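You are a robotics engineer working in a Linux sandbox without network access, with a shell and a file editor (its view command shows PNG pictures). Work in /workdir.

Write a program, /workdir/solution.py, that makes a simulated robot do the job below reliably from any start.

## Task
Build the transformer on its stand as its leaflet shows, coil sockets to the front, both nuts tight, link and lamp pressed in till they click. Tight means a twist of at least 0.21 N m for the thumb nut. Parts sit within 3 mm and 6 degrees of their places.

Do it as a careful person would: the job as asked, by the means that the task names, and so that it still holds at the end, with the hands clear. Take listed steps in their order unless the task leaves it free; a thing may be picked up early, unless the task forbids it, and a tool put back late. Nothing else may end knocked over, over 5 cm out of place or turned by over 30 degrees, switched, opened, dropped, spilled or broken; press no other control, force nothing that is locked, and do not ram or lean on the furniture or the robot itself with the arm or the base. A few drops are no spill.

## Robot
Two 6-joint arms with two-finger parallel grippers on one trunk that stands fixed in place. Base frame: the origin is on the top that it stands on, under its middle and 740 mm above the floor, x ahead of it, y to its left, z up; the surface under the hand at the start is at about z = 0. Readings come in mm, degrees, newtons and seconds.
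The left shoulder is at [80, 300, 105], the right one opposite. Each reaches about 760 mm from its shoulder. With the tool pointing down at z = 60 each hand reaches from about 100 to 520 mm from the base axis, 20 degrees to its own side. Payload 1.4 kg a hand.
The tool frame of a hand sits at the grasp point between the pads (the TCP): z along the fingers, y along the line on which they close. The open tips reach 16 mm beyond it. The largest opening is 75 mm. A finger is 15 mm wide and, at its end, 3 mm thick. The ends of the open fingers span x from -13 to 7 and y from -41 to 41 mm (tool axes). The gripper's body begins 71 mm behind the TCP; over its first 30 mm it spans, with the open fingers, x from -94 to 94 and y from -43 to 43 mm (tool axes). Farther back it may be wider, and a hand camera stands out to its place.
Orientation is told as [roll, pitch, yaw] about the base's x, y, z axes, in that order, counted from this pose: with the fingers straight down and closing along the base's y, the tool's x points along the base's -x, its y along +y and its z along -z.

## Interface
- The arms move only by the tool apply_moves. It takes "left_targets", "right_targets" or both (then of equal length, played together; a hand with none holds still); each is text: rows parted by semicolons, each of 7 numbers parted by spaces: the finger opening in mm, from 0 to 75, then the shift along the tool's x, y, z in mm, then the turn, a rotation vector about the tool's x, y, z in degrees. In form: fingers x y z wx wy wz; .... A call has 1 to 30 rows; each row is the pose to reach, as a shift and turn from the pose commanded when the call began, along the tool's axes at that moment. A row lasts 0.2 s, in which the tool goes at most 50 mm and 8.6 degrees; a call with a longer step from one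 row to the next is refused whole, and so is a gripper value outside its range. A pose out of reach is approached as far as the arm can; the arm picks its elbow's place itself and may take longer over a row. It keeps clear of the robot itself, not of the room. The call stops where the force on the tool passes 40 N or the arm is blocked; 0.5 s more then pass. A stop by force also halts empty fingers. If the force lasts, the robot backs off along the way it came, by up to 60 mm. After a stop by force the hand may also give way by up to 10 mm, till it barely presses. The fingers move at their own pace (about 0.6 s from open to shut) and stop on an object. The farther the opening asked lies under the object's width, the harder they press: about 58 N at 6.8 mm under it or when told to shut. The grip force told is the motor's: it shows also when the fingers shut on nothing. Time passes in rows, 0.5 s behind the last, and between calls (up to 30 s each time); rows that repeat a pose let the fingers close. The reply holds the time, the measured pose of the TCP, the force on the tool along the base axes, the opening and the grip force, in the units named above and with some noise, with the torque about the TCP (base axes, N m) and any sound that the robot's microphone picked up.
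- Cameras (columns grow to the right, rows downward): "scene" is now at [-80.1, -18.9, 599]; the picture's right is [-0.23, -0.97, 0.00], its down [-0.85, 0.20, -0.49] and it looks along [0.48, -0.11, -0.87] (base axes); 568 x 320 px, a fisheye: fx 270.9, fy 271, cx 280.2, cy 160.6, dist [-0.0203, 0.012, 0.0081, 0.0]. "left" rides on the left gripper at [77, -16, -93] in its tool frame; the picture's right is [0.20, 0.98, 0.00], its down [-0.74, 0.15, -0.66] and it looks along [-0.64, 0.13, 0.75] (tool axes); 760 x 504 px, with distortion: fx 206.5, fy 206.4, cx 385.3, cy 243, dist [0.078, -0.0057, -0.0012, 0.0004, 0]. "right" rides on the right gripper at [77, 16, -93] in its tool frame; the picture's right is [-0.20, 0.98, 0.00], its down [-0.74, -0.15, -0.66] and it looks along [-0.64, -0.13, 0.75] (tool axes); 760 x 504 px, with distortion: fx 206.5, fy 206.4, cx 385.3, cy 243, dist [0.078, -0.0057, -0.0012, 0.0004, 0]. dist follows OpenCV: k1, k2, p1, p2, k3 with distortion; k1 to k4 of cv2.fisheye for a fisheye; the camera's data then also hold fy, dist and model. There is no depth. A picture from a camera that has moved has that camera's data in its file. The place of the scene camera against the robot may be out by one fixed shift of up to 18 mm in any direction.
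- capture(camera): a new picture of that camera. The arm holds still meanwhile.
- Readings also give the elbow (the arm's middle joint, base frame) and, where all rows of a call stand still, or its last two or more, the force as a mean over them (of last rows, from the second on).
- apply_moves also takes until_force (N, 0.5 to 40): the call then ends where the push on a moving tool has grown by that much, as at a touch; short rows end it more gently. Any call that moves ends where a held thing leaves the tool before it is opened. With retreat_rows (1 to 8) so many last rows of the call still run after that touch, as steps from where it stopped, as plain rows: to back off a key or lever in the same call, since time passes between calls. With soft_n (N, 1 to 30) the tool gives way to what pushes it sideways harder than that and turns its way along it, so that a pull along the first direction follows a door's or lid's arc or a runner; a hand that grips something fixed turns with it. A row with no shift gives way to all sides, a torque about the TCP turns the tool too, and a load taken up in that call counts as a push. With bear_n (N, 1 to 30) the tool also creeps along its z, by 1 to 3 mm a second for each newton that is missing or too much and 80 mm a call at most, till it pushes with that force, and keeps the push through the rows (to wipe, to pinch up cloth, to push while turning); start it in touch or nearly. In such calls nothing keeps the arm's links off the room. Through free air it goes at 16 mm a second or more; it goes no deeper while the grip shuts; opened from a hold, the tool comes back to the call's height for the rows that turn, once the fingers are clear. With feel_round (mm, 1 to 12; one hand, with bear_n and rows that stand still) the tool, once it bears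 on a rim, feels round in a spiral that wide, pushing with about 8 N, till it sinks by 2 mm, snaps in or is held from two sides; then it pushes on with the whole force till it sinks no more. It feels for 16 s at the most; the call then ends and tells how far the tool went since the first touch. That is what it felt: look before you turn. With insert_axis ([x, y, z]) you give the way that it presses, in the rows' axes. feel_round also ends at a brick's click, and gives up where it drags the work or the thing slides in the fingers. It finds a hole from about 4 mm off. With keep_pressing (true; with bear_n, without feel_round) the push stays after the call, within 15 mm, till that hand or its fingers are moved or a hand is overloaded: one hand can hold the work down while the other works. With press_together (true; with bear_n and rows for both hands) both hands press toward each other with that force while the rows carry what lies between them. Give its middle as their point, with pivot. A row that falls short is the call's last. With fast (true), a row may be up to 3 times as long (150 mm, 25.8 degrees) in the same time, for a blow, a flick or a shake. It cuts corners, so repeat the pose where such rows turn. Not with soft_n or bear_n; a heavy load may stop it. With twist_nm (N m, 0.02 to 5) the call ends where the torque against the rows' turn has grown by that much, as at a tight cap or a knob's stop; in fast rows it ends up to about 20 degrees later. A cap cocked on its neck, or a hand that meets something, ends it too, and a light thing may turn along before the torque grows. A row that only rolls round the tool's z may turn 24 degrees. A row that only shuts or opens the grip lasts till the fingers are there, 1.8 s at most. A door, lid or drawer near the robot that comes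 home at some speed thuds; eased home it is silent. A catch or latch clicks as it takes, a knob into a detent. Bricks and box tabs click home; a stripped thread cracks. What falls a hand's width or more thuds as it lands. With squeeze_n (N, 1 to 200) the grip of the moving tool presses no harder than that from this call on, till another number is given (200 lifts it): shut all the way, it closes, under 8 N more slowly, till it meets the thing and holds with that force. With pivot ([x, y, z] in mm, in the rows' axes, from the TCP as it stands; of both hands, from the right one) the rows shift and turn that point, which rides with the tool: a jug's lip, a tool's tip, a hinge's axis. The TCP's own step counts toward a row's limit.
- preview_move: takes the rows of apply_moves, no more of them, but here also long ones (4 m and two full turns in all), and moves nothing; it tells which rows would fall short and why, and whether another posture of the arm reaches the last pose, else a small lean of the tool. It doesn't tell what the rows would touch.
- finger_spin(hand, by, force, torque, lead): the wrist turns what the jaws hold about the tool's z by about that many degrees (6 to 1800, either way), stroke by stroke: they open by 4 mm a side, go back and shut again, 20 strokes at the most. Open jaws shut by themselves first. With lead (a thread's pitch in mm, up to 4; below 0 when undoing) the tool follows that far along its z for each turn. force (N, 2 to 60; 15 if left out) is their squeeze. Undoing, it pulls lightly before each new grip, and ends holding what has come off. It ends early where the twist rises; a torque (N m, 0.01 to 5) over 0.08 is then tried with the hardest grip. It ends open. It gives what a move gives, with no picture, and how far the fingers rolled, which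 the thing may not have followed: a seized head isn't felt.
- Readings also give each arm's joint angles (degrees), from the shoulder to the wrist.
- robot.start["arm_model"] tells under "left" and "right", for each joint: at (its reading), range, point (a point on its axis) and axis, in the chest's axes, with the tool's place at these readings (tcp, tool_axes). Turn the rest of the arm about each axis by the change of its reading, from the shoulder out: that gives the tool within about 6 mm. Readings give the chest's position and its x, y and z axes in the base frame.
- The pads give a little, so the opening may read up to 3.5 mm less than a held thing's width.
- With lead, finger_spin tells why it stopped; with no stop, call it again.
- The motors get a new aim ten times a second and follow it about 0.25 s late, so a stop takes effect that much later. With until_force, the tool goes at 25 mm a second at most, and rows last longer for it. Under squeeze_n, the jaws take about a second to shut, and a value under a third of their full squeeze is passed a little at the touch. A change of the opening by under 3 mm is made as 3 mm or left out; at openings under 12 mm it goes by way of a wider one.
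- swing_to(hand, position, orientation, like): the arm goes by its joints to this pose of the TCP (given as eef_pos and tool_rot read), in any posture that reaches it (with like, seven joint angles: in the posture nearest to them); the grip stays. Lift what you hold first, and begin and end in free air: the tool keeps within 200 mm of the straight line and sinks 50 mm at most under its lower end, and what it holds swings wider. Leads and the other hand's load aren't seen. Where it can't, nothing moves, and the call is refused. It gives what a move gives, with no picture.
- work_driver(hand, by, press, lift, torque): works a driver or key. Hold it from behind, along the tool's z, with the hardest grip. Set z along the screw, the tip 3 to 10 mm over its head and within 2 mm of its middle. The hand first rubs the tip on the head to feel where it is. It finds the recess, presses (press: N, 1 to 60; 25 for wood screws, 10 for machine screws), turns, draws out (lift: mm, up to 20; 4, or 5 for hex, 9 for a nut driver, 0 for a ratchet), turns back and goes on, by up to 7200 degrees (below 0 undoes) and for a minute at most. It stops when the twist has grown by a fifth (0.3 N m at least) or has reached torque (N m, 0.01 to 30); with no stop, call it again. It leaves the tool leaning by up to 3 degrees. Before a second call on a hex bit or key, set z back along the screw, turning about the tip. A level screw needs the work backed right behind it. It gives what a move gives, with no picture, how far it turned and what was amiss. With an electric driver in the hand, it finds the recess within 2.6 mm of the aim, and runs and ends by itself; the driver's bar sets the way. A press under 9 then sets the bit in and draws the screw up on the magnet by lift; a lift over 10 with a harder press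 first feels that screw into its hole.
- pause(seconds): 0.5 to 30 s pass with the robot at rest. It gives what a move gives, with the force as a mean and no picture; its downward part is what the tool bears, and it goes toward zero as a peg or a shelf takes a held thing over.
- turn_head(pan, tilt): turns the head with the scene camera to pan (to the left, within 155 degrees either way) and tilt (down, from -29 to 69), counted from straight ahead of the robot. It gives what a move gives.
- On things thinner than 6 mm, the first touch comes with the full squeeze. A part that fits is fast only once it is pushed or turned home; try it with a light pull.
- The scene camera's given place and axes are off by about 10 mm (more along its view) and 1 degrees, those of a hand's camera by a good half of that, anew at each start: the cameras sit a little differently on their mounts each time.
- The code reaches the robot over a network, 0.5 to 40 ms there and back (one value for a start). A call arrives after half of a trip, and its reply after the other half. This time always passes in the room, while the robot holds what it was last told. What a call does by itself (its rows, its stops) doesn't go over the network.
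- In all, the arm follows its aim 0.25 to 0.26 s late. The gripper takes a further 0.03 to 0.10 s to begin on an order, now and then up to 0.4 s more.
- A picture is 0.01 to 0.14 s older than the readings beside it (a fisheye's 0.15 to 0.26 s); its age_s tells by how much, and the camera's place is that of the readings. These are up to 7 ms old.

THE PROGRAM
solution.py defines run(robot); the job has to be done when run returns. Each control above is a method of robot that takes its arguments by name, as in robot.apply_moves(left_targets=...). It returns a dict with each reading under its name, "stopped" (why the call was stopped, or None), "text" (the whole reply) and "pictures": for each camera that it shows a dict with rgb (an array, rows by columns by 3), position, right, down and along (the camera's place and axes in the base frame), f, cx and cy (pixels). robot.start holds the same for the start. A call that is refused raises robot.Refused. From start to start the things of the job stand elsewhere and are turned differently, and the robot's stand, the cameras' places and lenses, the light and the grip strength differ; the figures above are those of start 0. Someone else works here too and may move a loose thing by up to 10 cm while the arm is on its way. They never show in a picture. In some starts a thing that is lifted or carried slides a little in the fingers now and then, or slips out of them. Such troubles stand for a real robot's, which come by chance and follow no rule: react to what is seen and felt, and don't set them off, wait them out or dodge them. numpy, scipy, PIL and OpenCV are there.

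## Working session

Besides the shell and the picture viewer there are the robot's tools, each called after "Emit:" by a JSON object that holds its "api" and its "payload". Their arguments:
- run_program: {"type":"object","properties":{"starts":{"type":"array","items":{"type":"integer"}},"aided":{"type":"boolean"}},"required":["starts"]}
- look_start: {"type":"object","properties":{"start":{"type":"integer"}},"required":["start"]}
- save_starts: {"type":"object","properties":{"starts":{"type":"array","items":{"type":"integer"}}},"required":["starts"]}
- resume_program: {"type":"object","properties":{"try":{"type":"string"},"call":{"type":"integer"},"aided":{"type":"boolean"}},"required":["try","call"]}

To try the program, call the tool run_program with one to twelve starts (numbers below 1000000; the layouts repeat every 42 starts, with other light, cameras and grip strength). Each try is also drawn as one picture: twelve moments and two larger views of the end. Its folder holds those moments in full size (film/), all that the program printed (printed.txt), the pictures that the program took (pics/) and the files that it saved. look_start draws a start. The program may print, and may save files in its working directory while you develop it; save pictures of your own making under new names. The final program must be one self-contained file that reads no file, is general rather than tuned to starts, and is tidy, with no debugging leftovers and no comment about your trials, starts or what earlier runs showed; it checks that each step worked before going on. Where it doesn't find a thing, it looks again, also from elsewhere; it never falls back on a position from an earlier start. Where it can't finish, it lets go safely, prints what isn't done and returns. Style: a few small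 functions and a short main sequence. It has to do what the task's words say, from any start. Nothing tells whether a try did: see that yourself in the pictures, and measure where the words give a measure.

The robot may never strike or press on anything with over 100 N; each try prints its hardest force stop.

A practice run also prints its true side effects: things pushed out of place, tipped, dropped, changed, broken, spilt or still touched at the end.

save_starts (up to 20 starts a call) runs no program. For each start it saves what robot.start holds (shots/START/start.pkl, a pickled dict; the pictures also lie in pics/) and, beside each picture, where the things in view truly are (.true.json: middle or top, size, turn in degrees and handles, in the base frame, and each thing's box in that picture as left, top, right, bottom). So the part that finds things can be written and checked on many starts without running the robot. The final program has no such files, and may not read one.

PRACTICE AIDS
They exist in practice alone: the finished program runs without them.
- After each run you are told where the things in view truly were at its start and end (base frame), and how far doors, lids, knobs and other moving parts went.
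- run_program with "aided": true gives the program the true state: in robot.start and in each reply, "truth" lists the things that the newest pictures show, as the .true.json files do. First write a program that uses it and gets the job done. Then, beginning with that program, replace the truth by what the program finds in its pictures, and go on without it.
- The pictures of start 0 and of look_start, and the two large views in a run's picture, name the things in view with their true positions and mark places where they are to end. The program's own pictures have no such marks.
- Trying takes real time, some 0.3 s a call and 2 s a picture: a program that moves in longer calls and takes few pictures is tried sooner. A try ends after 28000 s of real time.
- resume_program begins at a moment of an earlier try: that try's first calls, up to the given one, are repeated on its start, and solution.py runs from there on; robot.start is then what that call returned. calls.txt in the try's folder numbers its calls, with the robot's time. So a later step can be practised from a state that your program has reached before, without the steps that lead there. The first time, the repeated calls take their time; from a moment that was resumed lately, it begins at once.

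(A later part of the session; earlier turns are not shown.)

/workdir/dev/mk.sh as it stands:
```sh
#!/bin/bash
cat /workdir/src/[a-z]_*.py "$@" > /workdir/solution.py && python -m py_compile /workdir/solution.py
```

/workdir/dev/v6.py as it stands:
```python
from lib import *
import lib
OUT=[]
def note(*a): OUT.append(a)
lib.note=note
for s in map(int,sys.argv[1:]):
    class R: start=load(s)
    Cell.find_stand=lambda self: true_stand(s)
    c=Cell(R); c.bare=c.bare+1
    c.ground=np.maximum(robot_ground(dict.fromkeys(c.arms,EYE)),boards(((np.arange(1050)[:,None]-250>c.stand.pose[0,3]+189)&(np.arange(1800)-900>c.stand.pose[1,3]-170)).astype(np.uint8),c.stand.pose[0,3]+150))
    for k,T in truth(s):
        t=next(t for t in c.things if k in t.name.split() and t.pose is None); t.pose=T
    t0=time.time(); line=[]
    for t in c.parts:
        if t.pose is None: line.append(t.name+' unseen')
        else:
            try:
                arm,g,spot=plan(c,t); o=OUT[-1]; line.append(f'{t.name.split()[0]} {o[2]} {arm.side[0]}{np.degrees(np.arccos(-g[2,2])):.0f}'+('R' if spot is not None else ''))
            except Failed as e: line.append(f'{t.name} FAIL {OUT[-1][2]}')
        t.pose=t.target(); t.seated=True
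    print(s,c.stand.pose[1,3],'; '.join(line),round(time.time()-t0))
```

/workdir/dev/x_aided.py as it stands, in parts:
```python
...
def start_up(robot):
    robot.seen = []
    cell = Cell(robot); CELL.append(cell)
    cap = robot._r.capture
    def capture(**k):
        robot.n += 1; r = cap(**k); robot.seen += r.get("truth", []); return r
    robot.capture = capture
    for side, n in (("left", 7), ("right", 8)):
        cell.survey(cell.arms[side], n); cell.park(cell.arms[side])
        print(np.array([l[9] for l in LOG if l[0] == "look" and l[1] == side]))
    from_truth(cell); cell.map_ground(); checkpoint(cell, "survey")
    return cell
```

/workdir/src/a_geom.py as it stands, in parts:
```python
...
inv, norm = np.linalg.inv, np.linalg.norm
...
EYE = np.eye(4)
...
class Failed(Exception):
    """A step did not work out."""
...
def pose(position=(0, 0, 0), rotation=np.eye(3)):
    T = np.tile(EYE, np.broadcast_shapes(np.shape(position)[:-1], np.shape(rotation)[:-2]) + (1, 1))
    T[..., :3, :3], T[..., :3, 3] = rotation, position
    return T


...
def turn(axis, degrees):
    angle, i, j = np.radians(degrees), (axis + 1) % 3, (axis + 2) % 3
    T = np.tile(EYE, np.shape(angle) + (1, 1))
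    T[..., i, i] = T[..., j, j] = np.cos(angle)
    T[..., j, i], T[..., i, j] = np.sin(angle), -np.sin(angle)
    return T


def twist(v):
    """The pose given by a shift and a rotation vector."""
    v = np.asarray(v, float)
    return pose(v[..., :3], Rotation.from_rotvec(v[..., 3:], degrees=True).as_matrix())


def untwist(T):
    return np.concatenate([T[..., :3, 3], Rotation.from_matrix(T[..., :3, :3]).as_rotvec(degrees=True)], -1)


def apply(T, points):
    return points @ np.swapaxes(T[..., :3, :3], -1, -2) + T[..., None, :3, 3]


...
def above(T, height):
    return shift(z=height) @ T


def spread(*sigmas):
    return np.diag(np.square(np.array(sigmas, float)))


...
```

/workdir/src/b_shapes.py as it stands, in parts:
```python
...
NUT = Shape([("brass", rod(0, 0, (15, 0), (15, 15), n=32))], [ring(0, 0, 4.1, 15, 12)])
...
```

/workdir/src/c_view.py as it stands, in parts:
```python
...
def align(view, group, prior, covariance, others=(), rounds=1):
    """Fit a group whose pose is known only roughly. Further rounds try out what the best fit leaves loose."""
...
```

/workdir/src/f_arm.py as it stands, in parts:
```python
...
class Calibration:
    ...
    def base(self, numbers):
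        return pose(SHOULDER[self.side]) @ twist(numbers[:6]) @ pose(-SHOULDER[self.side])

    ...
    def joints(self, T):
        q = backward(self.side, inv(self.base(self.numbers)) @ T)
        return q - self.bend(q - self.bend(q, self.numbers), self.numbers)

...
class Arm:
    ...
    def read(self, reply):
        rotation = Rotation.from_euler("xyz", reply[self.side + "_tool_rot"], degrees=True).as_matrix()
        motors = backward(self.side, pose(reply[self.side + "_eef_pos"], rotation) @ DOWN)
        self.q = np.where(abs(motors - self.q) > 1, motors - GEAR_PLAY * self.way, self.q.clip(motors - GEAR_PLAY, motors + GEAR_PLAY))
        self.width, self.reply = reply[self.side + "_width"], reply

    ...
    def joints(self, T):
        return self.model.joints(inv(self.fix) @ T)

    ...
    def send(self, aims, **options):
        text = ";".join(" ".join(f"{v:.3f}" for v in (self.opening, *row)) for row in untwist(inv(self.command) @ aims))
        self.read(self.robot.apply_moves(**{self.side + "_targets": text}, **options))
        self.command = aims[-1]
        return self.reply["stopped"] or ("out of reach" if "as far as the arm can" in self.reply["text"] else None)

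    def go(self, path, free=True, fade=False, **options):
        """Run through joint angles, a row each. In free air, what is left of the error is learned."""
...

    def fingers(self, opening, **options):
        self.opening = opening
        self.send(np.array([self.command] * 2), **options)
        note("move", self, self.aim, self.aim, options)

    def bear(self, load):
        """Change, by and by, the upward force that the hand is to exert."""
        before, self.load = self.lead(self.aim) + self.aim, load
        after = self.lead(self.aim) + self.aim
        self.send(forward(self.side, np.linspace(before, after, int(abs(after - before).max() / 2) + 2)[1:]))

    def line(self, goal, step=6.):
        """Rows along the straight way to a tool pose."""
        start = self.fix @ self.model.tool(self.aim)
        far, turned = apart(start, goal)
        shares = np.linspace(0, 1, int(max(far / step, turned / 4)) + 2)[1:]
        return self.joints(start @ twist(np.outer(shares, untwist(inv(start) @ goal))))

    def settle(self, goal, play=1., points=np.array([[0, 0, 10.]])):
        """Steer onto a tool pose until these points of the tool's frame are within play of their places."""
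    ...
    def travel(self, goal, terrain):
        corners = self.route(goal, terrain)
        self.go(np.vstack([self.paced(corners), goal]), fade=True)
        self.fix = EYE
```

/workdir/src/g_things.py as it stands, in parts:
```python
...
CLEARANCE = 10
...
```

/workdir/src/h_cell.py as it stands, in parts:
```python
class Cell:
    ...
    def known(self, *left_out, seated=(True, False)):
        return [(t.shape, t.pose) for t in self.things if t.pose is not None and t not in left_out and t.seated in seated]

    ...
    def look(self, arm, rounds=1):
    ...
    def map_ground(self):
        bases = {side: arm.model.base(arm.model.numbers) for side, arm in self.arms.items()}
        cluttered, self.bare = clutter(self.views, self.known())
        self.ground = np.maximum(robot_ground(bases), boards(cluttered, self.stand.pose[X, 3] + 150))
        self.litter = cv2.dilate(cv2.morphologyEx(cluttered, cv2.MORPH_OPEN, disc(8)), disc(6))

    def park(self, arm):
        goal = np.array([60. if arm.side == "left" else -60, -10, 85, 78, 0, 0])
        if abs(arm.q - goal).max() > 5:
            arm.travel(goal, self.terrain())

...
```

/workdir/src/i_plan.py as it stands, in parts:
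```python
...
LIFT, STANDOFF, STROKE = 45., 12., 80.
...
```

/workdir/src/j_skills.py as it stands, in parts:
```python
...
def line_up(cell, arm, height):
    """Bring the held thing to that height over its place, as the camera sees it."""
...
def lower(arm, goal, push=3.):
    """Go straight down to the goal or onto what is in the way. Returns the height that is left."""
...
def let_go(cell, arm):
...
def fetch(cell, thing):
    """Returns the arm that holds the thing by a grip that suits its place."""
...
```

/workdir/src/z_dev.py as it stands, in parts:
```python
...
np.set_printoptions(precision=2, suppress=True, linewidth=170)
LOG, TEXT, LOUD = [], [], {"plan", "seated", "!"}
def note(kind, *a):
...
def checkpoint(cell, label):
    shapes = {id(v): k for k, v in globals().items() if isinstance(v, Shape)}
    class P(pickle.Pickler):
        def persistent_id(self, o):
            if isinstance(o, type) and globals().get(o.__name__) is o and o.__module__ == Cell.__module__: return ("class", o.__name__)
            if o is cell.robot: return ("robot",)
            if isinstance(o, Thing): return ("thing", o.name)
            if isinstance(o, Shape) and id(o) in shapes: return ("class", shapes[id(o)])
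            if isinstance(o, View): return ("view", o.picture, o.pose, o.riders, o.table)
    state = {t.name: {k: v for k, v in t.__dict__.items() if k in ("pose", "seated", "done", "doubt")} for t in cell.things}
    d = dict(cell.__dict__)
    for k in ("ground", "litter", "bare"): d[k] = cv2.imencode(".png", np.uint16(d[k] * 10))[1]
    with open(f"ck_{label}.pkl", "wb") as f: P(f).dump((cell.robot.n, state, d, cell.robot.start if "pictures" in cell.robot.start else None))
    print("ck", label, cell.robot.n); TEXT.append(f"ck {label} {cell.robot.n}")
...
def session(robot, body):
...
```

View /workdir/pics/s.png

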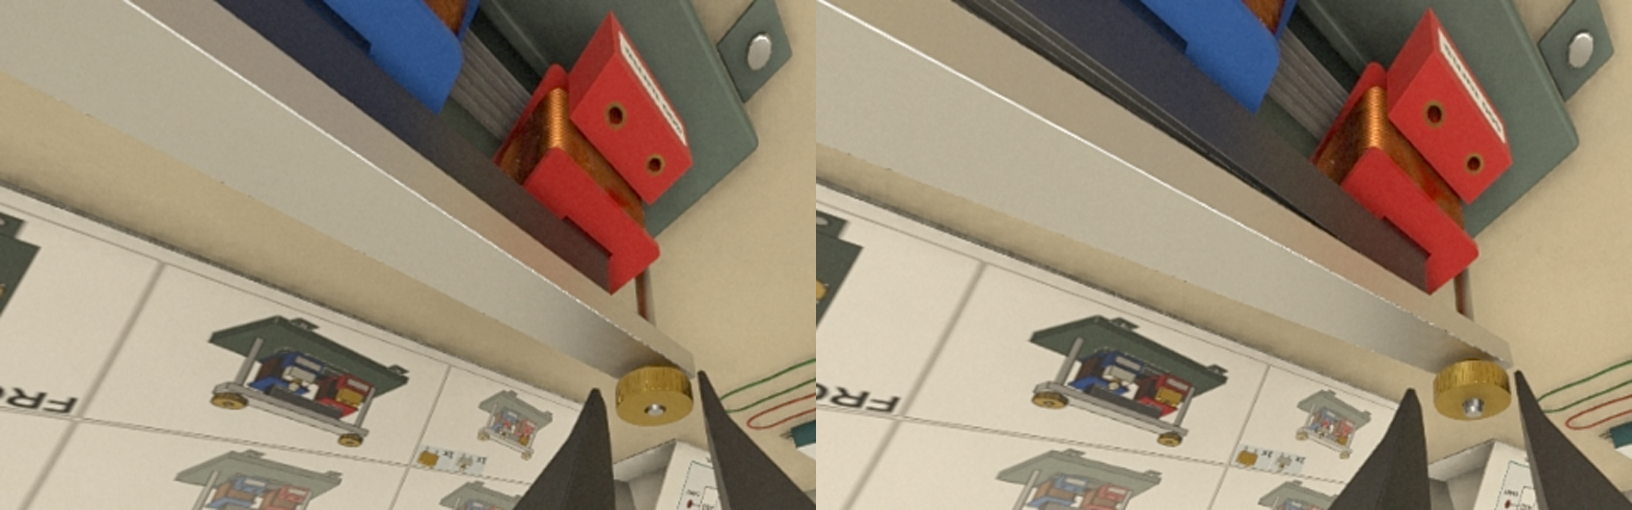

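```bash
cd /workdir
python - <<'E'
import re
p='src/f_arm.py'; s=open(p).read()
s=s.replace('''    def fingers(self, opening, **options):
        self.opening = opening
        self.send(np.array([self.command] * 2), **options)
        note("move", self, self.aim, self.aim, options)
''','''    def fingers(self, opening, squeeze=200):
        self.opening = opening
        self.send(self.command[None], squeeze_n=squeeze)
        note("move", self, self.aim, self.aim, {})
''')
open(p,'w').write(s)
E
cat > src/k_nuts.py <<'E'


# ---------------------------------------------------------------- the nuts

PITCH = 1.25


def gap_under(cell, nut):
    """Look how high the nut is over the bar's place."""
    view, target = cell.look(nut.arm), nut.target()
    fit = align(view, [(NUT, EYE)], nut.pose, spread(.2, .2, 2, .1, .1, .1), cell.known(nut))
    if fit.share < .35:
        raise Failed(f"the {nut.name} is not on its post")
    nut.pose = above(target, fit.pose[Z, 3] - target[Z, 3])
    note("gap", round(fit.share, 2), round(nut.pose[Z, 3] - target[Z, 3], 2))
    return nut.pose[Z, 3] - target[Z, 3]


def stroke(nut, squeeze):
    """Turn the nut clockwise and go back with open fingers. Returns the twist that the motors felt at the end."""
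    arm = nut.arm
    path = arm.joints(above(nut.pose, 1) @ turn(Z, -np.linspace(0, STROKE, 12)) @ nut.grip)
    arm.fingers(0, squeeze)
    arm.go(path[1:], free=False)
    felt = arm.reply[arm.side + "_ft_torque"][Z]
    note("stroke", squeeze, felt, untwist(inv(nut.pose @ turn(Z, -STROKE)) @ arm.tool() @ inv(nut.grip)), arm.width)
    arm.fingers(nut.width + CLEARANCE)
    arm.go(path[-2::-1])
    return felt


def reach_nut(cell, nut):
    arm, tool = nut.arm, above(nut.pose, 1) @ nut.grip
    arm.opening = nut.width + CLEARANCE
    cell.travel(arm, above(tool, 25))
    cell.look(arm)
    arm.settle(above(tool, 14), 2)
    arm.settle(tool)


def run_down(cell, nut):
    """Spin the nut down to just over the bar, which one nut alone would lever off the yoke."""
    felt, fall = [], PITCH * STROKE / 360
    for _ in range(8):
        strokes = min(10, int((gap_under(cell, nut) - .2) / fall))
        if strokes < 1:
            nut.idle = np.median(felt)
            return
        for _ in range(strokes):
            felt.append(stroke(nut, 15))
            nut.pose = above(nut.pose, -fall)
    raise Failed(f"the {nut.name} does not run down its post")


def start_nut(cell, arm):
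    nut = arm.held
    cell.travel(arm, above(nut.target(), nut.entry + STANDOFF) @ arm.grip)
    line_up(cell, arm, nut.entry + 3)
    left = lower(arm, nut.target() @ arm.grip)
    nut.arm, nut.grip, nut.pose, arm.held, arm.load = arm, arm.grip, above(nut.target(), left), None, 0.
    stroke(nut, 15)
E
cat > dev/x6.py <<'E'
def probe(cell, nut, limit, squeeze=200):
    arm = nut.arm; out = []
    for k in range(6):
        arm.fingers(0, squeeze)
        for a in range(8, 81, 8):
            arm.go(arm.joints(above(nut.pose, 1) @ turn(Z, -np.array([a - 4, a])) @ nut.grip), free=False)
            lag = untwist(inv(nut.pose @ turn(Z, -a)) @ arm.tool() @ inv(nut.grip))[5]
            out.append((arm.reply[arm.side + "_ft_torque"][2], round(lag, 1)))
            if out[-1][0] > limit: break
        arm.fingers(40)
        arm.go(arm.joints(above(nut.pose, 1) @ turn(Z, -np.linspace(a, 0, 12)[1:]) @ nut.grip))
        if out[-1][0] > limit: break
    gap = gap_under(cell, nut)
    print(nut.name, limit, round(gap, 2), " ".join(f"{t:.2f}/{l}" for t, l in out[-14:]), len(out), [(x["name"][:5], x["centre"][2], x["yaw"]) for x in cell.robot.last["truth"] if x["name"] in ("thumb nut", "clamp bar")])
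    arm.go(arm.line(above(arm.tool(), 25)))
def body(robot, cell):
    a, b = cell.parts[5:7]; arm = cell.arms["right"]
    a.arm, a.grip, a.pose, arm.held, arm.load = arm, arm.grip, above(a.target(), 7.6), None, 0.
    stroke(a, 15); run_down(cell, a); arm.go(arm.line(above(arm.tool(), 25))); a.seated = True
    start_nut(cell, fetch(cell, b)); run_down(cell, b); b.seated = True
    print(a.idle, b.idle)
    checkpoint(cell, "down")
    probe(cell, b, .25)
    for n, lim in ((a, .25), (b, .5), (a, .5), (b, .5)):
        reach_nut(cell, n); probe(cell, n, lim)
    checkpoint(cell, "tight")
    for n, lim in ((a, .8), (b, .8), (a, 1.5)):
        reach_nut(cell, n); probe(cell, n, lim)
def run(robot): session(robot, body)
E
sed -i 's/if k in ("pose", "seated", "done", "doubt")/if k in ("pose", "seated", "done", "doubt", "arm", "grip", "idle")/' src/z_dev.py
dev/mk.sh dev/x6.py
```

```text
(no output)
```

```bash
cd /workdir/dev; export OMP_NUM_THREADS=1 OPENBLAS_NUM_THREADS=1; (python v6.py $(seq 0 20) > o1.txt 2>&1 &) ; (python v6.py $(seq 21 41) > o2.txt 2>&1 &); sleep 1; echo started
```

```text
started
```

Emit:
{"api": "resume_program", "payload": {"try": "014_start36", "call": 215, "aided": true}}

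```text
start 36: the program ran to its end; ended at 963 s after 298 calls; force stops 0; side effects: none; picture: runs/016_start36/film.png
truly, at the start (base frame, mm): iron core middle [414.0, -4.0, 35.0], turned -175.0 degrees; red coil middle [187.0, -333.0, 23.0], turned -77.0 degrees; blue coil middle [257.0, -53.0, 23.0], turned 84.0 degrees; iron yoke middle [474.0, -418.0, 10.0], turned -140.0 degrees; clamp bar middle [473.0, -188.0, 6.0], turned -100.0 degrees; thumb nut middle [357.0, -123.0, 8.0], turned 96.0 degrees; thumb nut middle [279.0, -455.0, 8.0], turned 153.0 degrees; yellow bridging link middle [348.0, -440.0, 24.0], turned -77.0 degrees; white lamp block middle [95.0, -445.0, 8.0], turned -151.0 degrees; five keycap middle [235.0, -641.0, 7.0], turned -114.0 degrees; three keycap middle [234.0, -694.0, 7.0], turned -67.0 degrees; minus keycap middle [288.0, -638.0, 7.0], turned -70.0 degrees; equals keycap middle [288.0, -696.0, 7.0], turned -62.0 degrees; seven keycap middle [337.0, -638.0, 7.0], turned -69.0 degrees; red patch lead middle [368.0, 145.0, 3.0]; six keycap middle [338.0, -696.0, 7.0], turned -94.0 degrees
truly, at the end (base frame, mm): iron core middle [335.0, -270.0, 51.0], turned 90.0 degrees; red coil middle [325.0, -235.0, 59.0], turned -90.0 degrees; blue coil middle [324.0, -305.0, 59.0], turned -90.0 degrees; iron yoke middle [335.0, -271.0, 96.0], turned -90.0 degrees; clamp bar middle [334.0, -269.0, 112.0], turned -90.0 degrees; thumb nut middle [335.0, -194.0, 125.0], turned 111.0 degrees; thumb nut middle [335.0, -346.0, 125.0], turned 168.0 degrees; yellow bridging link middle [348.0, -440.0, 24.0], turned -77.0 degrees; white lamp block middle [95.0, -445.0, 8.0], turned -151.0 degrees; small beech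 holder middle [355.0, -470.0, 10.0], turned -77.0 degrees; transformer leaflet middle [633.0, -269.0, 133.0], turned -90.0 degrees; seven keycap middle [337.0, -638.0, 7.0], turned -69.0 degrees; minus keycap middle [288.0, -638.0, 7.0], turned -70.0 degrees; zero keycap middle [391.0, -641.0, 7.0], turned -120.0 degrees; five keycap middle [235.0, -641.0, 7.0], turned -114.0 degrees; display module middle [460.0, -665.0, 6.0], turned -86.0 degrees
plan right nut [10, -1] right [-0.5   0.87  0.    0.33  0.19 -0.92 -4.14 -2.39 19.05] None
! ['stopped in row 11 (right hand): the held thing left the tool; the commanded pose is now the measured one']
ut, 15))
                ~~~~~~^^^^^^^^^
  File "solution.py", line 1240, in stroke
    arm.go(path[1:], free=False)
    ~~~~~~^^^^^^^^^^^^^^^^^^^^^^
  File "solution.py", line 772, in go
    raise Failed(f"the {self.side} arm was stopped: {stop}")
<run_path>.Failed: the right arm was stopped: stopped in row 11 (right hand): the held thing left the tool; the commanded pose is now the measured one
```

```bash
cd /workdir; grep -v '^look\|^settle' runs/016_start36/notes.txt | cut -c1-150 | awk 'NR<8 || NR>24'; cat dev/o1.txt dev/o2.txt
```

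```text
stroke 15 0.11 [ 0.24  0.8  -0.05 -0.04 -0.23  0.22] 29.3
gap 0.61 7.83
stroke 15 0.09 [-1.21 -1.26  1.29 -0.22  0.13  0.21] 27.4
stroke 15 0.1 [-0.93 -0.29  0.97 -0.26  0.05  0.58] 28.6
stroke 15 0.1 [-0.58 -0.08  0.86 -0.04  0.04  0.52] 29.5
stroke 15 0.09 [-0.32 -0.25  1.38  0.23  0.31  0.59] 29.3
stroke 15 0.13 [-0.49 -0.45  0.7  -0.22 -0.08  0.44] 27.6
stroke 15 0.1 [-0.49 -0.06  1.15  0.17 -0.05  0.48] 27.6
stroke 15 0.1 [-0.48  0.13  0.93  0.09 -0.    0.69] 28.6
stroke 15 0.1 [-0.63 -0.33  1.19 -0.13  0.01  0.44] 29.5
stroke 15 0.12 [-0.79 -0.89  1.08 -0.05  0.17  0.42] 29.0
stroke 15 0.09 [ 0.16  0.97  1.28 -0.13  0.23  0.32] 27.6
stroke 15 0.1 [-0.71 -1.03  0.3  -0.49 -0.    0.25] 28.6
gap 0.64 0.58
stroke 15 0.02 [-0.64 -0.43  0.97 -0.11 -0.24  0.14] 29.5
gap 0.72 0.18
plan right nut [10, -1] right [-0.5   0.87  0.    0.33  0.19 -0.92 -4.14 -2.39 19.05] None
track right nut 0.6 39 [ 0.21 -0.2   0.24 -0.01 -0.02  0.05]
track right nut 0.6 39 [-0.16  0.31  0.04 -0.   -0.01  0.01]
width 27.1
grip 0.54 [-0.38 -0.04 -0.32  0.02  0.11  0.  ]
grip 0.57 [-0.07  0.04  0.    0.04  0.19 -0.03]
miss [-1.48 -0.13  8.39 -1.48 -0.13  8.39]
grip 0.58 [-0.05 -0.   -0.01  0.04  0.33 -0.02]
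miss [0.11 0.19 1.56 0.11 0.19 1.56]
lower 12.2 [-0.52  0.19 12.69] [2.7, -1.4, 1.2]
lower 5.2 [-0.75 -0.19  8.97] [3.7, -1.4, 4.7]
stroke 15 0.12 [-0.31 -0.24 -0.45  0.02 -0.37 -0.08] 27.6
gap 0.7 8.28
stroke 15 0.1 [ 0.08  0.28  1.    0.07 -0.36  0.31] 28.8
stroke 15 0.09 [ 0.06  0.26  0.65 -0.31 -0.25  0.38] 29.3
stroke 15 0.02 [-1.03 -0.66  0.76 -0.52  0.45  0.16] 28.6
stroke 15 0.07 [ 0.4   0.45  1.62 -0.18 -0.29  0.43] 27.6
stroke 15 0.12 [-0.21  0.11  1.5   0.04 -0.49  0.27] 28.8
stroke 15 0.14 [ 0.73  0.55  1.39  0.02 -0.27  0.21] 29.5
stroke 15 0.08 [-0.64 -0.25  0.58  0.01  0.08 -0.01] 29.0
stroke 15 0.06 [-0.62 -0.04  0.44 -0.31  0.1   0.37] 27.6
stroke 15 0.07 [ 0.17  0.63  1.11 -0.33 -0.03  0.33] 28.8
stroke 15 0.09 [ 0.49  0.38  1.01 -0.04  0.03  0.45] 29.5
gap 0.73 5.65
stroke 15 0.13 [-0.01 -0.46  1.07 -0.13 -0.25  0.26] 29.0
stroke 15 0.14 [0.69 0.52 0.68 0.14 0.02 0.33] 27.6
stroke 15 0.13 [-0.76 -0.02  0.95 -0.12  0.09  0.54] 28.6
stroke 15 0.1 [-0.16 -0.29  1.82 -0.01 -0.08  0.54] 29.5
stroke 15 0.07 [-0.02  0.08  0.46 -0.38 -0.18  0.47] 29.3
stroke 15 0.07 [ 0.35  0.36  0.55 -0.25 -0.21  0.42] 27.6
stroke 15 0.07 [ 0.24  0.44  1.34 -0.05 -0.21  0.4 ] 28.6
stroke 15 0.07 [ 0.61  0.37  0.33 -0.02 -0.07  0.24] 29.5
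stroke 15 0.09 [-0.44 -0.25  1.31  0.04 -0.02  0.08] 29.3
stroke 15 0.06 [-0.6  -0.33  1.49 -0.06  0.01  0.64] 27.6
gap 0.71 2.78
stroke 15 0.13 [0.32 0.2  1.56 0.18 0.03 0.69] 28.8
stroke 15 0.11 [-0.35  0.15  0.82  0.01 -0.06  0.5 ] 29.5
stroke 15 0.08 [-0.8   0.07  0.67 -0.44  0.14  0.37] 29.0
stroke 15 0.08 [ 0.41  0.84  1.25  0.07 -0.36  0.15] 27.6
stroke 15 0.12 [ 0.44 -0.06  1.28  0.08  0.2   0.59] 28.8
stroke 15 0.06 [ 2.83  2.13  1.13  0.34 -0.44 -0.06] 28.3
stroke 15 0.13 [ 1.3   1.52  1.2   0.05 -0.28  0.76] 29.0
stroke 15 0.07 [-7.19 -4.32  1.35 -0.79  1.77  1.11] 28.6
stroke 15 0.16 [ 0.54  0.58  1.75 -0.23 -0.13  1.39] 29.3
gap 0.74 1.07
stroke 15 0.17 [ 0.4  -0.2   1.16 -0.34  0.1   1.22] 29.3
stroke 15 0.16 [ 0.29  0.14  1.45  0.31 -0.44  1.35] 29.3
stroke 15 0.16 [-6.6  -6.15  0.51 -1.69  1.37  1.51] 28.3
gap 0.7 1.24
stroke 15 0.01 [-13.98  -9.25   1.15  -1.4    2.96   0.99] 21.4
stroke 15 0.23 [-5.88 -5.36  1.5  -1.36  1.18  1.82] 28.3
stroke 15 0.22 [ 0.55  0.44  1.17 -0.12 -0.27  1.45] 29.3
gap 0.68 1.38
stroke 15 0.21 [ 0.89  0.88  1.48 -0.03 -0.79  1.25] 29.0
stroke 15 0.02 [-13.74  -8.61   1.1   -1.69   2.89   1.06] 22.1
! ['stopped in row 11 (right hand): the held thing left the tool; the commanded pose is now the measured one']
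0 -70.0 core [52, 27] l52; red [-1, 34] l15; blue [16, 53] r15; yoke [15, -1] r23; clamp [-1, -1, -1, 532] l23R; left [10, 10] l30; right [10, 13] r23; link [35, -1] r75; lamp FAIL [-1, -1, -1, -1] 8
1 -270.0 core [28, -1] r52; red [18, -1] r8; blue [18, -1] r8; yoke [17, -1] r15; clamp [36, -1] r15; left [10, -1] r30; right [10, -1] r30; link [25, -1] r45; lamp FAIL [-1, -1, -1, -1] 6
2 -70.0 core [26, 38] r52; red [-1, -1, 30, 35] r7R; blue [24, 53] r45; yoke [17, -1] r15; clamp bar FAIL [-1, -1, -1, -1]; left [10, 10] l30; right [10, 19] r23; link [26, -1] r45; lamp [34, 28] l52 7
3 -70.0 core [26, 26] l68; red [21, 24] r8; blue [27, 62] r8; yoke [14, -1] r22; clamp [43, -1] r23; left [13, 10] l30; right [11, 24] r23; link FAIL [-1, -1, -1, -1]; lamp [29, 28] l52 6
4 -70.0 core [26, 42] r52; red [-1, -1, 28, 35] r22R; blue [13, 53] r15; yoke [15, 15] l23; clamp [47, -1] r23; left [10, 10] r30; right [10, -1] r23; link [25, -1] r45; lamp FAIL [-1, -1, -1, -1] 7
5 -70.0 core [25, 27] r68; red [20, 23] r8; blue [16, 52] r15; yoke [14, -1] r22; clamp [54, -1] r23; left [10, 10] l30; right [11, 13] r23; link [26, -1] r45; lamp [29, -1] r68 6
6 -270.0 core [28, -1] r52; red coil unseen; blue [18, -1] r8; yoke [19, -1] r15; clamp [36, -1] r15; left [10, -1] r30; right [10, -1] r22; link [26, -1] r45; lamp [-1, -1, 31, -1] r83R 5
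7 -270.0 core [28, -1] r52; red [18, -1] r0; blue [18, -1] r8; yoke [17, -1] r15; clamp [36, -1] r15; left [12, -1] r30; right [10, -1] r22; link [-1, -1, 55, -1] r120R; lamp [-1, -1, 39, -1] r75R 7
8 -70.0 core [26, 26] r52; red [20, -1] r8; blue [13, 52] r15; yoke [17, -1] r23; clamp [44, -1] r23; left [10, 10] l30; right [10, -1] r23; link FAIL [-1, -1, -1, -1]; lamp [23, -1] r52 6
9 -70.0 core [-1, 25] l68; red [20, 23] r8; blue [-1, -1, 29, 22] l15R; yoke [14, -1] r22; clamp [38, -1] r30; left [14, 12] l30; right [11, 13] r23; link [40, -1] r75; lamp [24, -1] r52 7
10 -270.0 core [27, 40] r52; red [40, -1] r8; blue [19, -1] r7; yoke [14, -1] r0; clamp [37, -1] r15; left [10, -1] r30; right [10, -1] r30; link [26, -1] r45; lamp [-1, -1, 34, 33] l105R 7
11 -120.0 core [-1, 27] l52; red [34, 35] r8; blue [13, 52] r15; yoke [14, -1] r22; clamp [28, -1] r30; left [10, 10] r30; right [11, -1] r23; link [28, -1] r45; lamp [-1, 64, 73, 69] l52 7
12 -120.0 core [30, 26] l68; red [17, 25] r8; blue [14, -1] r15; yoke [15, -1] r23; clamp [33, -1] r23; left [10, 10] r30; right [10, -1] r30; link FAIL [-1, -1, -1, -1]; lamp [-1, 29] l68 7
13 -70.0 core [27, 36] r52; red [22, 23] r8; blue [13, 53] r15; yoke [14, -1] r22; clamp [-1, -1, -1, 548] l23R; left [10, 10] r30; right [10, -1] r23; link [41, -1] r68; lamp [-1, -1, 26, -1] r75R 7
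14 -170.0 core [28, 27] l45; red [23, 44] r8; blue [18, 69] r8; yoke [17, -1] r23; clamp [41, -1] r15; left [9, 12] r30; right [10, -1] r22; link [26, -1] r45; lamp unseen 6
15 -70.0 core [-1, 26] l68; red [23, 24] r8; blue [13, 52] r15; yoke [29, 15] l23; clamp [47, -1] r22; left [10, 10] r30; right [10, 13] r23; link [25, -1] r45; lamp FAIL [-1, -1, -1, -1] 7
16 -70.0 core [25, 25] r68; red [21, 23] r8; blue [-1, -1, 21, 21] l15R; yoke [18, -1] r15; clamp [-1, -1, 541, -1] r15R; left [10, 10] r30; right [11, 16] r30; link [-1, -1, 36, -1] r112R; lamp FAIL [-1, -1, -1, -1] 9
17 -70.0 core [36, 28] l30; red [-1, -1, 30, -1] r23R; blue [14, 53] r15; yoke [16, -1] r22; clamp [82, -1, 524, -1] r23; left [12, 12] l30; right [12, 13] r22; link [26, -1] r45; lamp [26, 37] r68 7
18 -170.0 core [26, 29] r52; red [19, 25] r8; blue [19, 64] r15; yoke [15, 26] r0; clamp [30, -1] r30; left [9, 12] r30; right nut unseen; link [26, -1] r60; lamp FAIL [-1, -1, -1, -1] 5
19 -170.0 core [27, 26] l68; red [17, 29] r8; blue [17, -1] r8; yoke [15, -1] r22; clamp [31, -1] r15; left [10, 12] r30; right nut unseen; link [26, -1] r45; lamp [25, -1] r52 4
20 -70.0 core [38, 29] l52; red [21, 23] r8; blue [24, 55] r38; yoke [14, 15] r15; clamp [-1, -1, -1, 516] l15R; left [12, 12] r30; right [15, 15] r23; link [-1, -1, 34, -1] r83R; lamp [-1, -1, 27, -1] r83R 8
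21 -70.0 core [90, 40] l38; red [30, 27] l38; blue [38, 94] r0; yoke [14, -1] r22; clamp [38, -1] r30; left [10, 10] r30; right [10, -1] r23; link FAIL [-1, -1, -1, -1]; lamp [38, -1] r68 6
22 -70.0 core [-1, 26] l52; red [20, 25] r8; blue [20, 53] r15; yoke [16, -1] r23; clamp [50, -1] r23; left [12, 10] l30; right [16, 13] l45; link [44, -1] r60; lamp [44, 28] l52 6
23 -70.0 core [51, 27] l52; red [56, -1, 29, 45] r23R; blue [16, -1] r15; yoke [16, -1] r22; clamp bar FAIL [-1, -1, -1, -1]; left [10, 10] r30; right [11, 13] r23; link [25, -1] r45; lamp [38, 38] l68 8
24 -70.0 core [27, 26] l68; red [24, 24] l38; blue [23, 61] r15; yoke [17, -1] r15; clamp [69, -1, 521, 518] r15; left [10, 10] l30; right [10, 14] r23; link [26, -1] r45; lamp [-1, -1, 28, -1] r105R 7
25 -70.0 core [26, 29] r52; red [-1, -1, 28, 34] r7R; blue [33, 67] r0; yoke [14, -1] r22; clamp [44, -1] r22; left [10, 10] r30; right [10, 16] r23; link [25, -1] r45; lamp [25, 30] r68 7
26 -170.0 core [46, 26] l68; red [18, 31] r8; blue [22, -1] r7; yoke [13, -1] r23; clamp [32, -1] r15; left [10, 12] r30; right [10, -1] r22; link FAIL [-1, -1, -1, -1]; lamp [-1, -1, 32, -1] r68R 6
27 -70.0 core [26, 31] r52; red [20, 24] r8; blue [13, 53] r15; yoke [16, -1] r22; clamp [-1, -1, 547, -1] r30R; left [10, 10] l30; right [11, 13] r23; link [26, -1] r45; lamp [-1, -1, 28, -1] r112R 7
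28 -70.0 core [28, 27] l52; red [53, 34] l38; blue [14, 53] r15; yoke [15, 81] r22; clamp [-1, -1, -1, 516] l30R; left [10, 10] l30; right [10, 13] r23; link [33, -1] r45; lamp [24, -1] r68 6
29 -120.0 core [28, 25] l38; red [25, -1] r8; blue [14, -1] r15; yoke [16, -1] r15; clamp [34, -1] r15; left [10, 10] r30; right [10, -1] r22; link [26, -1] r45; lamp [72, -1, 32, 33] r90R 6
30 -120.0 core [27, 25] l68; red [22, 26] r8; blue [13, 53] r15; yoke [15, -1] r23; clamp [64, -1, 551, -1] r22; left [10, 10] r30; right [10, -1] r22; link [26, -1] r45; lamp [-1, -1, 29, 30] r83R 7
31 -70.0 core [26, 28] r52; red [-1, -1, 30, 33] r7R; blue [13, 53] r15; yoke [15, -1] r15; clamp [56, -1, 522, -1] r23; left [11, 10] l30; right [13, 58] r45; link [25, -1] r45; lamp [22, -1] r52 8
32 -70.0 core [-1, 26] l68; red [-1, -1, 28, 31] r15R; blue [13, 53] r15; yoke [15, -1] r15; clamp [102, -1, 595, 532] r22; left [10, 10] l30; right [12, 18] r23; link [26, -1] r45; lamp [-1, -1, 29, -1] r60R 8
33 -70.0 core [56, 26] l68; red [22, 25] r8; blue [-1, 52] l38; yoke [15, -1] r23; clamp [-1, -1, 524, 524] l15R; left [10, 10] l30; right [10, -1] r23; link FAIL [-1, -1, -1, -1]; lamp FAIL [-1, -1, -1, -1] 7
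34 -70.0 core [-1, 26] l52; red [28, 26] l38; blue [13, 52] r15; yoke [15, -1] r23; clamp [50, -1] r23; left [11, 10] l30; right [10, -1] r23; link [26, -1] r45; lamp [65, -1, 27, 28] r83R 6
35 -70.0 core [27, 41] r52; red [21, 24] r8; blue [15, 53] r15; yoke [15, -1] r15; clamp [55, -1] r30; left [11, 10] l30; right [10, 18] r23; link [26, 53] r45; lamp FAIL [-1, -1, -1, -1] 6
36 -270.0 core [28, -1] r52; red [20, 26] r0; blue [17, -1] r7; yoke [20, -1] r23; clamp [39, -1] r15; left [12, -1] r30; right [10, -1] r30; link [24, -1] r45; lamp [-1, -1, 36, -1] r98R 6
37 -70.0 core [28, 30] r52; red [21, 24] r8; blue [16, 53] r15; yoke [14, 19] r22; clamp [47, -1] r30; left [10, 10] l30; right [10, 17] r23; link [26, -1] r45; lamp [39, -1] r60 6
38 -70.0 core [38, 38] r52; red [65, -1, 30, -1] r23R; blue [20, 53] r15; yoke [14, -1] r22; clamp [52, -1] r23; left [10, 10] l30; right [10, 13] r23; link [33, -1] r52; lamp [-1, 39] l52 7
39 -70.0 core [31, 26] l68; red [21, 24] r8; blue [38, 64] r8; yoke [17, -1] r15; clamp [-1, -1, -1, 518] l15R; left [11, 10] l30; right [10, 13] r23; link [26, -1] r45; lamp [-1, -1, 28, 42] r68R 7
40 -170.0 core [31, 27] l45; red [21, 30] r8; blue [15, 79] r15; yoke [15, -1] r22; clamp [30, -1] r15; left [10, 12] r30; right [10, -1] r22; link [26, -1] r45; lamp [-1, 27] l52 6
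41 -70.0 core [28, 26] l68; red [20, 23] r8; blue [26, 52] r15; yoke [14, -1] r23; clamp [41, -1] r30; left [10, 10] l30; right [10, -1] r23; link [-1, -1, 39, -1] r112R; lamp [-1, -1, 30, 38] r68R 6
```

```bash
cd /workdir
cat > src/k_nuts.py <<'E'


# ---------------------------------------------------------------- nuts and plugs

PITCH, THREAD = 1.25, 8.


def nut_height(cell, nut):
    """Look how high the nut is on its post."""
    view, target = cell.look(nut.arm), nut.target()
    fit = align(view, [(NUT, EYE)], nut.pose, spread(.2, .2, 2, .1, .1, .1), cell.known(nut))
    note("gap", round(fit.share, 2), round(fit.pose[Z, 3] - target[Z, 3], 2))
    if fit.share < .35:
        raise Failed(f"the {nut.name} is not on its post")
    return fit.pose[Z, 3]


def stroke(nut, limit=np.inf):
    """Turn the nut clockwise, by small steps if there is a limit to the twist, and go back open. Returns the last twist felt."""
    arm, angles = nut.arm, np.linspace(0, STROKE, 21 if np.isfinite(limit) else 12)
    path = arm.joints(above(nut.pose, 1) @ turn(Z, -angles) @ nut.grip)
    arm.fingers(0, 200 if np.isfinite(limit) else 25)
    done, felt = 0, 0
    while done < len(path) - 1 and felt < limit:
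        rows = path[done + 1:][:len(path) if limit == np.inf else 1]
        arm.go(rows, free=False)
        done, felt = done + len(rows), arm.reply[arm.side + "_ft_torque"][Z] - nut.idle
        note("stroke", angles[done].round(), round(felt, 2), untwist(inv(nut.pose @ turn(Z, -angles[done])) @ arm.tool() @ inv(nut.grip)), arm.width)
    nut.pose = above(nut.pose, -PITCH * angles[done] / 360)
    arm.fingers(nut.width + CLEARANCE)
    arm.go(arm.joints(above(nut.pose, 1) @ turn(Z, -np.linspace(angles[done], 0, 2 + int(angles[done] / 7.5))[1:]) @ nut.grip))
    return felt


def run_down(cell, nut):
    """Spin the nut down to just over the bar, which one nut alone would lever off the yoke."""
    felt, fall, bottom = [], PITCH * STROKE / 360, nut_height(cell, nut) - THREAD
    for _ in range(8):
        gap = nut_height(cell, nut) - bottom if felt else THREAD
        nut.pose = above(nut.target(), gap)
        if gap < .4 + fall:
            nut.idle = np.median(felt)
            return
        felt += [stroke(nut) for _ in range(min(12, int((gap - .4) / fall)))]
    raise Failed(f"the {nut.name} does not run down its post")


def start_nut(cell, arm):
    nut = arm.held
    cell.travel(arm, above(nut.target(), nut.entry + STANDOFF) @ arm.grip)
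    line_up(cell, arm, nut.entry + 3)
    left = lower(arm, nut.target() @ arm.grip)
    note("left", left)
    nut.arm, nut.grip, nut.pose, nut.idle, arm.held, arm.load = arm, arm.grip, above(nut.target(), THREAD), 0., None, 0.
    arm.fingers(nut.width + CLEARANCE)
    arm.settle(above(nut.pose, 1) @ nut.grip)
    run_down(cell, nut)
    arm.go(arm.line(above(arm.tool(), 25)))
    nut.seated = True


def tighten(cell, nut, limit):
    """Turn the nut till it takes that twist. Returns how far it sank for it."""
    arm, before, tool = nut.arm, nut.pose[Z, 3], above(nut.pose, 1) @ nut.grip
    arm.opening = nut.width + CLEARANCE
    cell.travel(arm, above(tool, 25))
    cell.look(arm)
    arm.settle(above(tool, 14), 2)
    arm.settle(tool)
    if not any(stroke(nut, limit) >= limit for _ in range(8)):
        raise Failed(f"the {nut.name} does not get tight")
    arm.go(arm.line(above(arm.tool(), 25)))
    note("tight", nut.name, limit, round((before - nut.pose[Z, 3]) * 288))
    return before - nut.pose[Z, 3]


def plug_in(cell, arm):
    plug = arm.held
    cell.travel(arm, above(plug.target(), plug.entry + STANDOFF) @ arm.grip)
    for attempt in range(5):
        line_up(cell, arm, plug.entry + 3)
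        left = lower(arm, plug.target() @ arm.grip)
        note("!", "left", round(left, 1))
        if left < plug.entry - 3:
            break
        arm.go(arm.line(above(plug.target(), plug.entry + 6) @ arm.grip))
    else:
        raise Failed(f"the {plug.name} does not go into its sockets")
    checkpoint(cell, plug.name + "in")
    arm.lever = apply(inv(arm.grip), np.array([[0, 0, plug.entry]]))[0]
    arm.go(arm.line(plug.target() @ arm.grip), free=False)
    for force in range(3, 31, 3):
        arm.bear(-force)
        off = untwist(inv(plug.target()) @ arm.tool() @ inv(arm.grip))
        note("!", force, off, arm.reply[arm.side + "_contact_force"])
        if "click" in arm.reply["text"]:
            note("!", arm.reply["text"].split("\n")[-1], [k for k in arm.reply if not k.startswith(("left", "right"))])
            break
    let_go(cell, arm)
    note("seated", plug.name, attempt, untwist(inv(plug.target()) @ plug.pose))
    plug.seated = True
E
python - <<'E'
p='dev/x_aided.py'; s=open(p).read()
s=s.replace('''    for side, n in (("left", 7), ("right", 8)):
''','''    for side, n in (("right", 8), ("left", 7)):
        if side == "left" and cell.stand.pose[1, 3] < -220:
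            cell.park(cell.arms.pop(side)); continue
''')
open(p,'w').write(s)
p='src/h_cell.py'; s=open(p).read()
s=s.replace('''bases = {side: arm.model.base(arm.model.numbers) for side, arm in self.arms.items()}''','''bases = {"left": EYE, **{side: arm.model.base(arm.model.numbers) for side, arm in self.arms.items()}}''')
open(p,'w').write(s)
E
sed -i 's/{"plan", "seated", "!"}/{"seated", "!", "tight"}/' src/z_dev.py
cat > dev/x1.py <<'E'
def body(robot, cell):
    cell = cell or start_up(robot)
    for thing in cell.parts:
        if thing.seated: continue
        if thing.name == "link":
            a, b = cell.parts[5:7]
            for n, lim in ((b, .12), (a, .12), (b, .35), (a, .35), (b, .35)): tighten(cell, n, lim)
            checkpoint(cell, "tight")
        (start_nut if thing.shape is NUT else plug_in if thing.entry in (15, 13.2) else seat)(cell, fetch(cell, thing))
        checkpoint(cell, thing.name.split()[0])
def run(robot): session(robot, body)
E
dev/mk.sh dev/x_aided.py dev/x1.py
```

```text
(no output)
```

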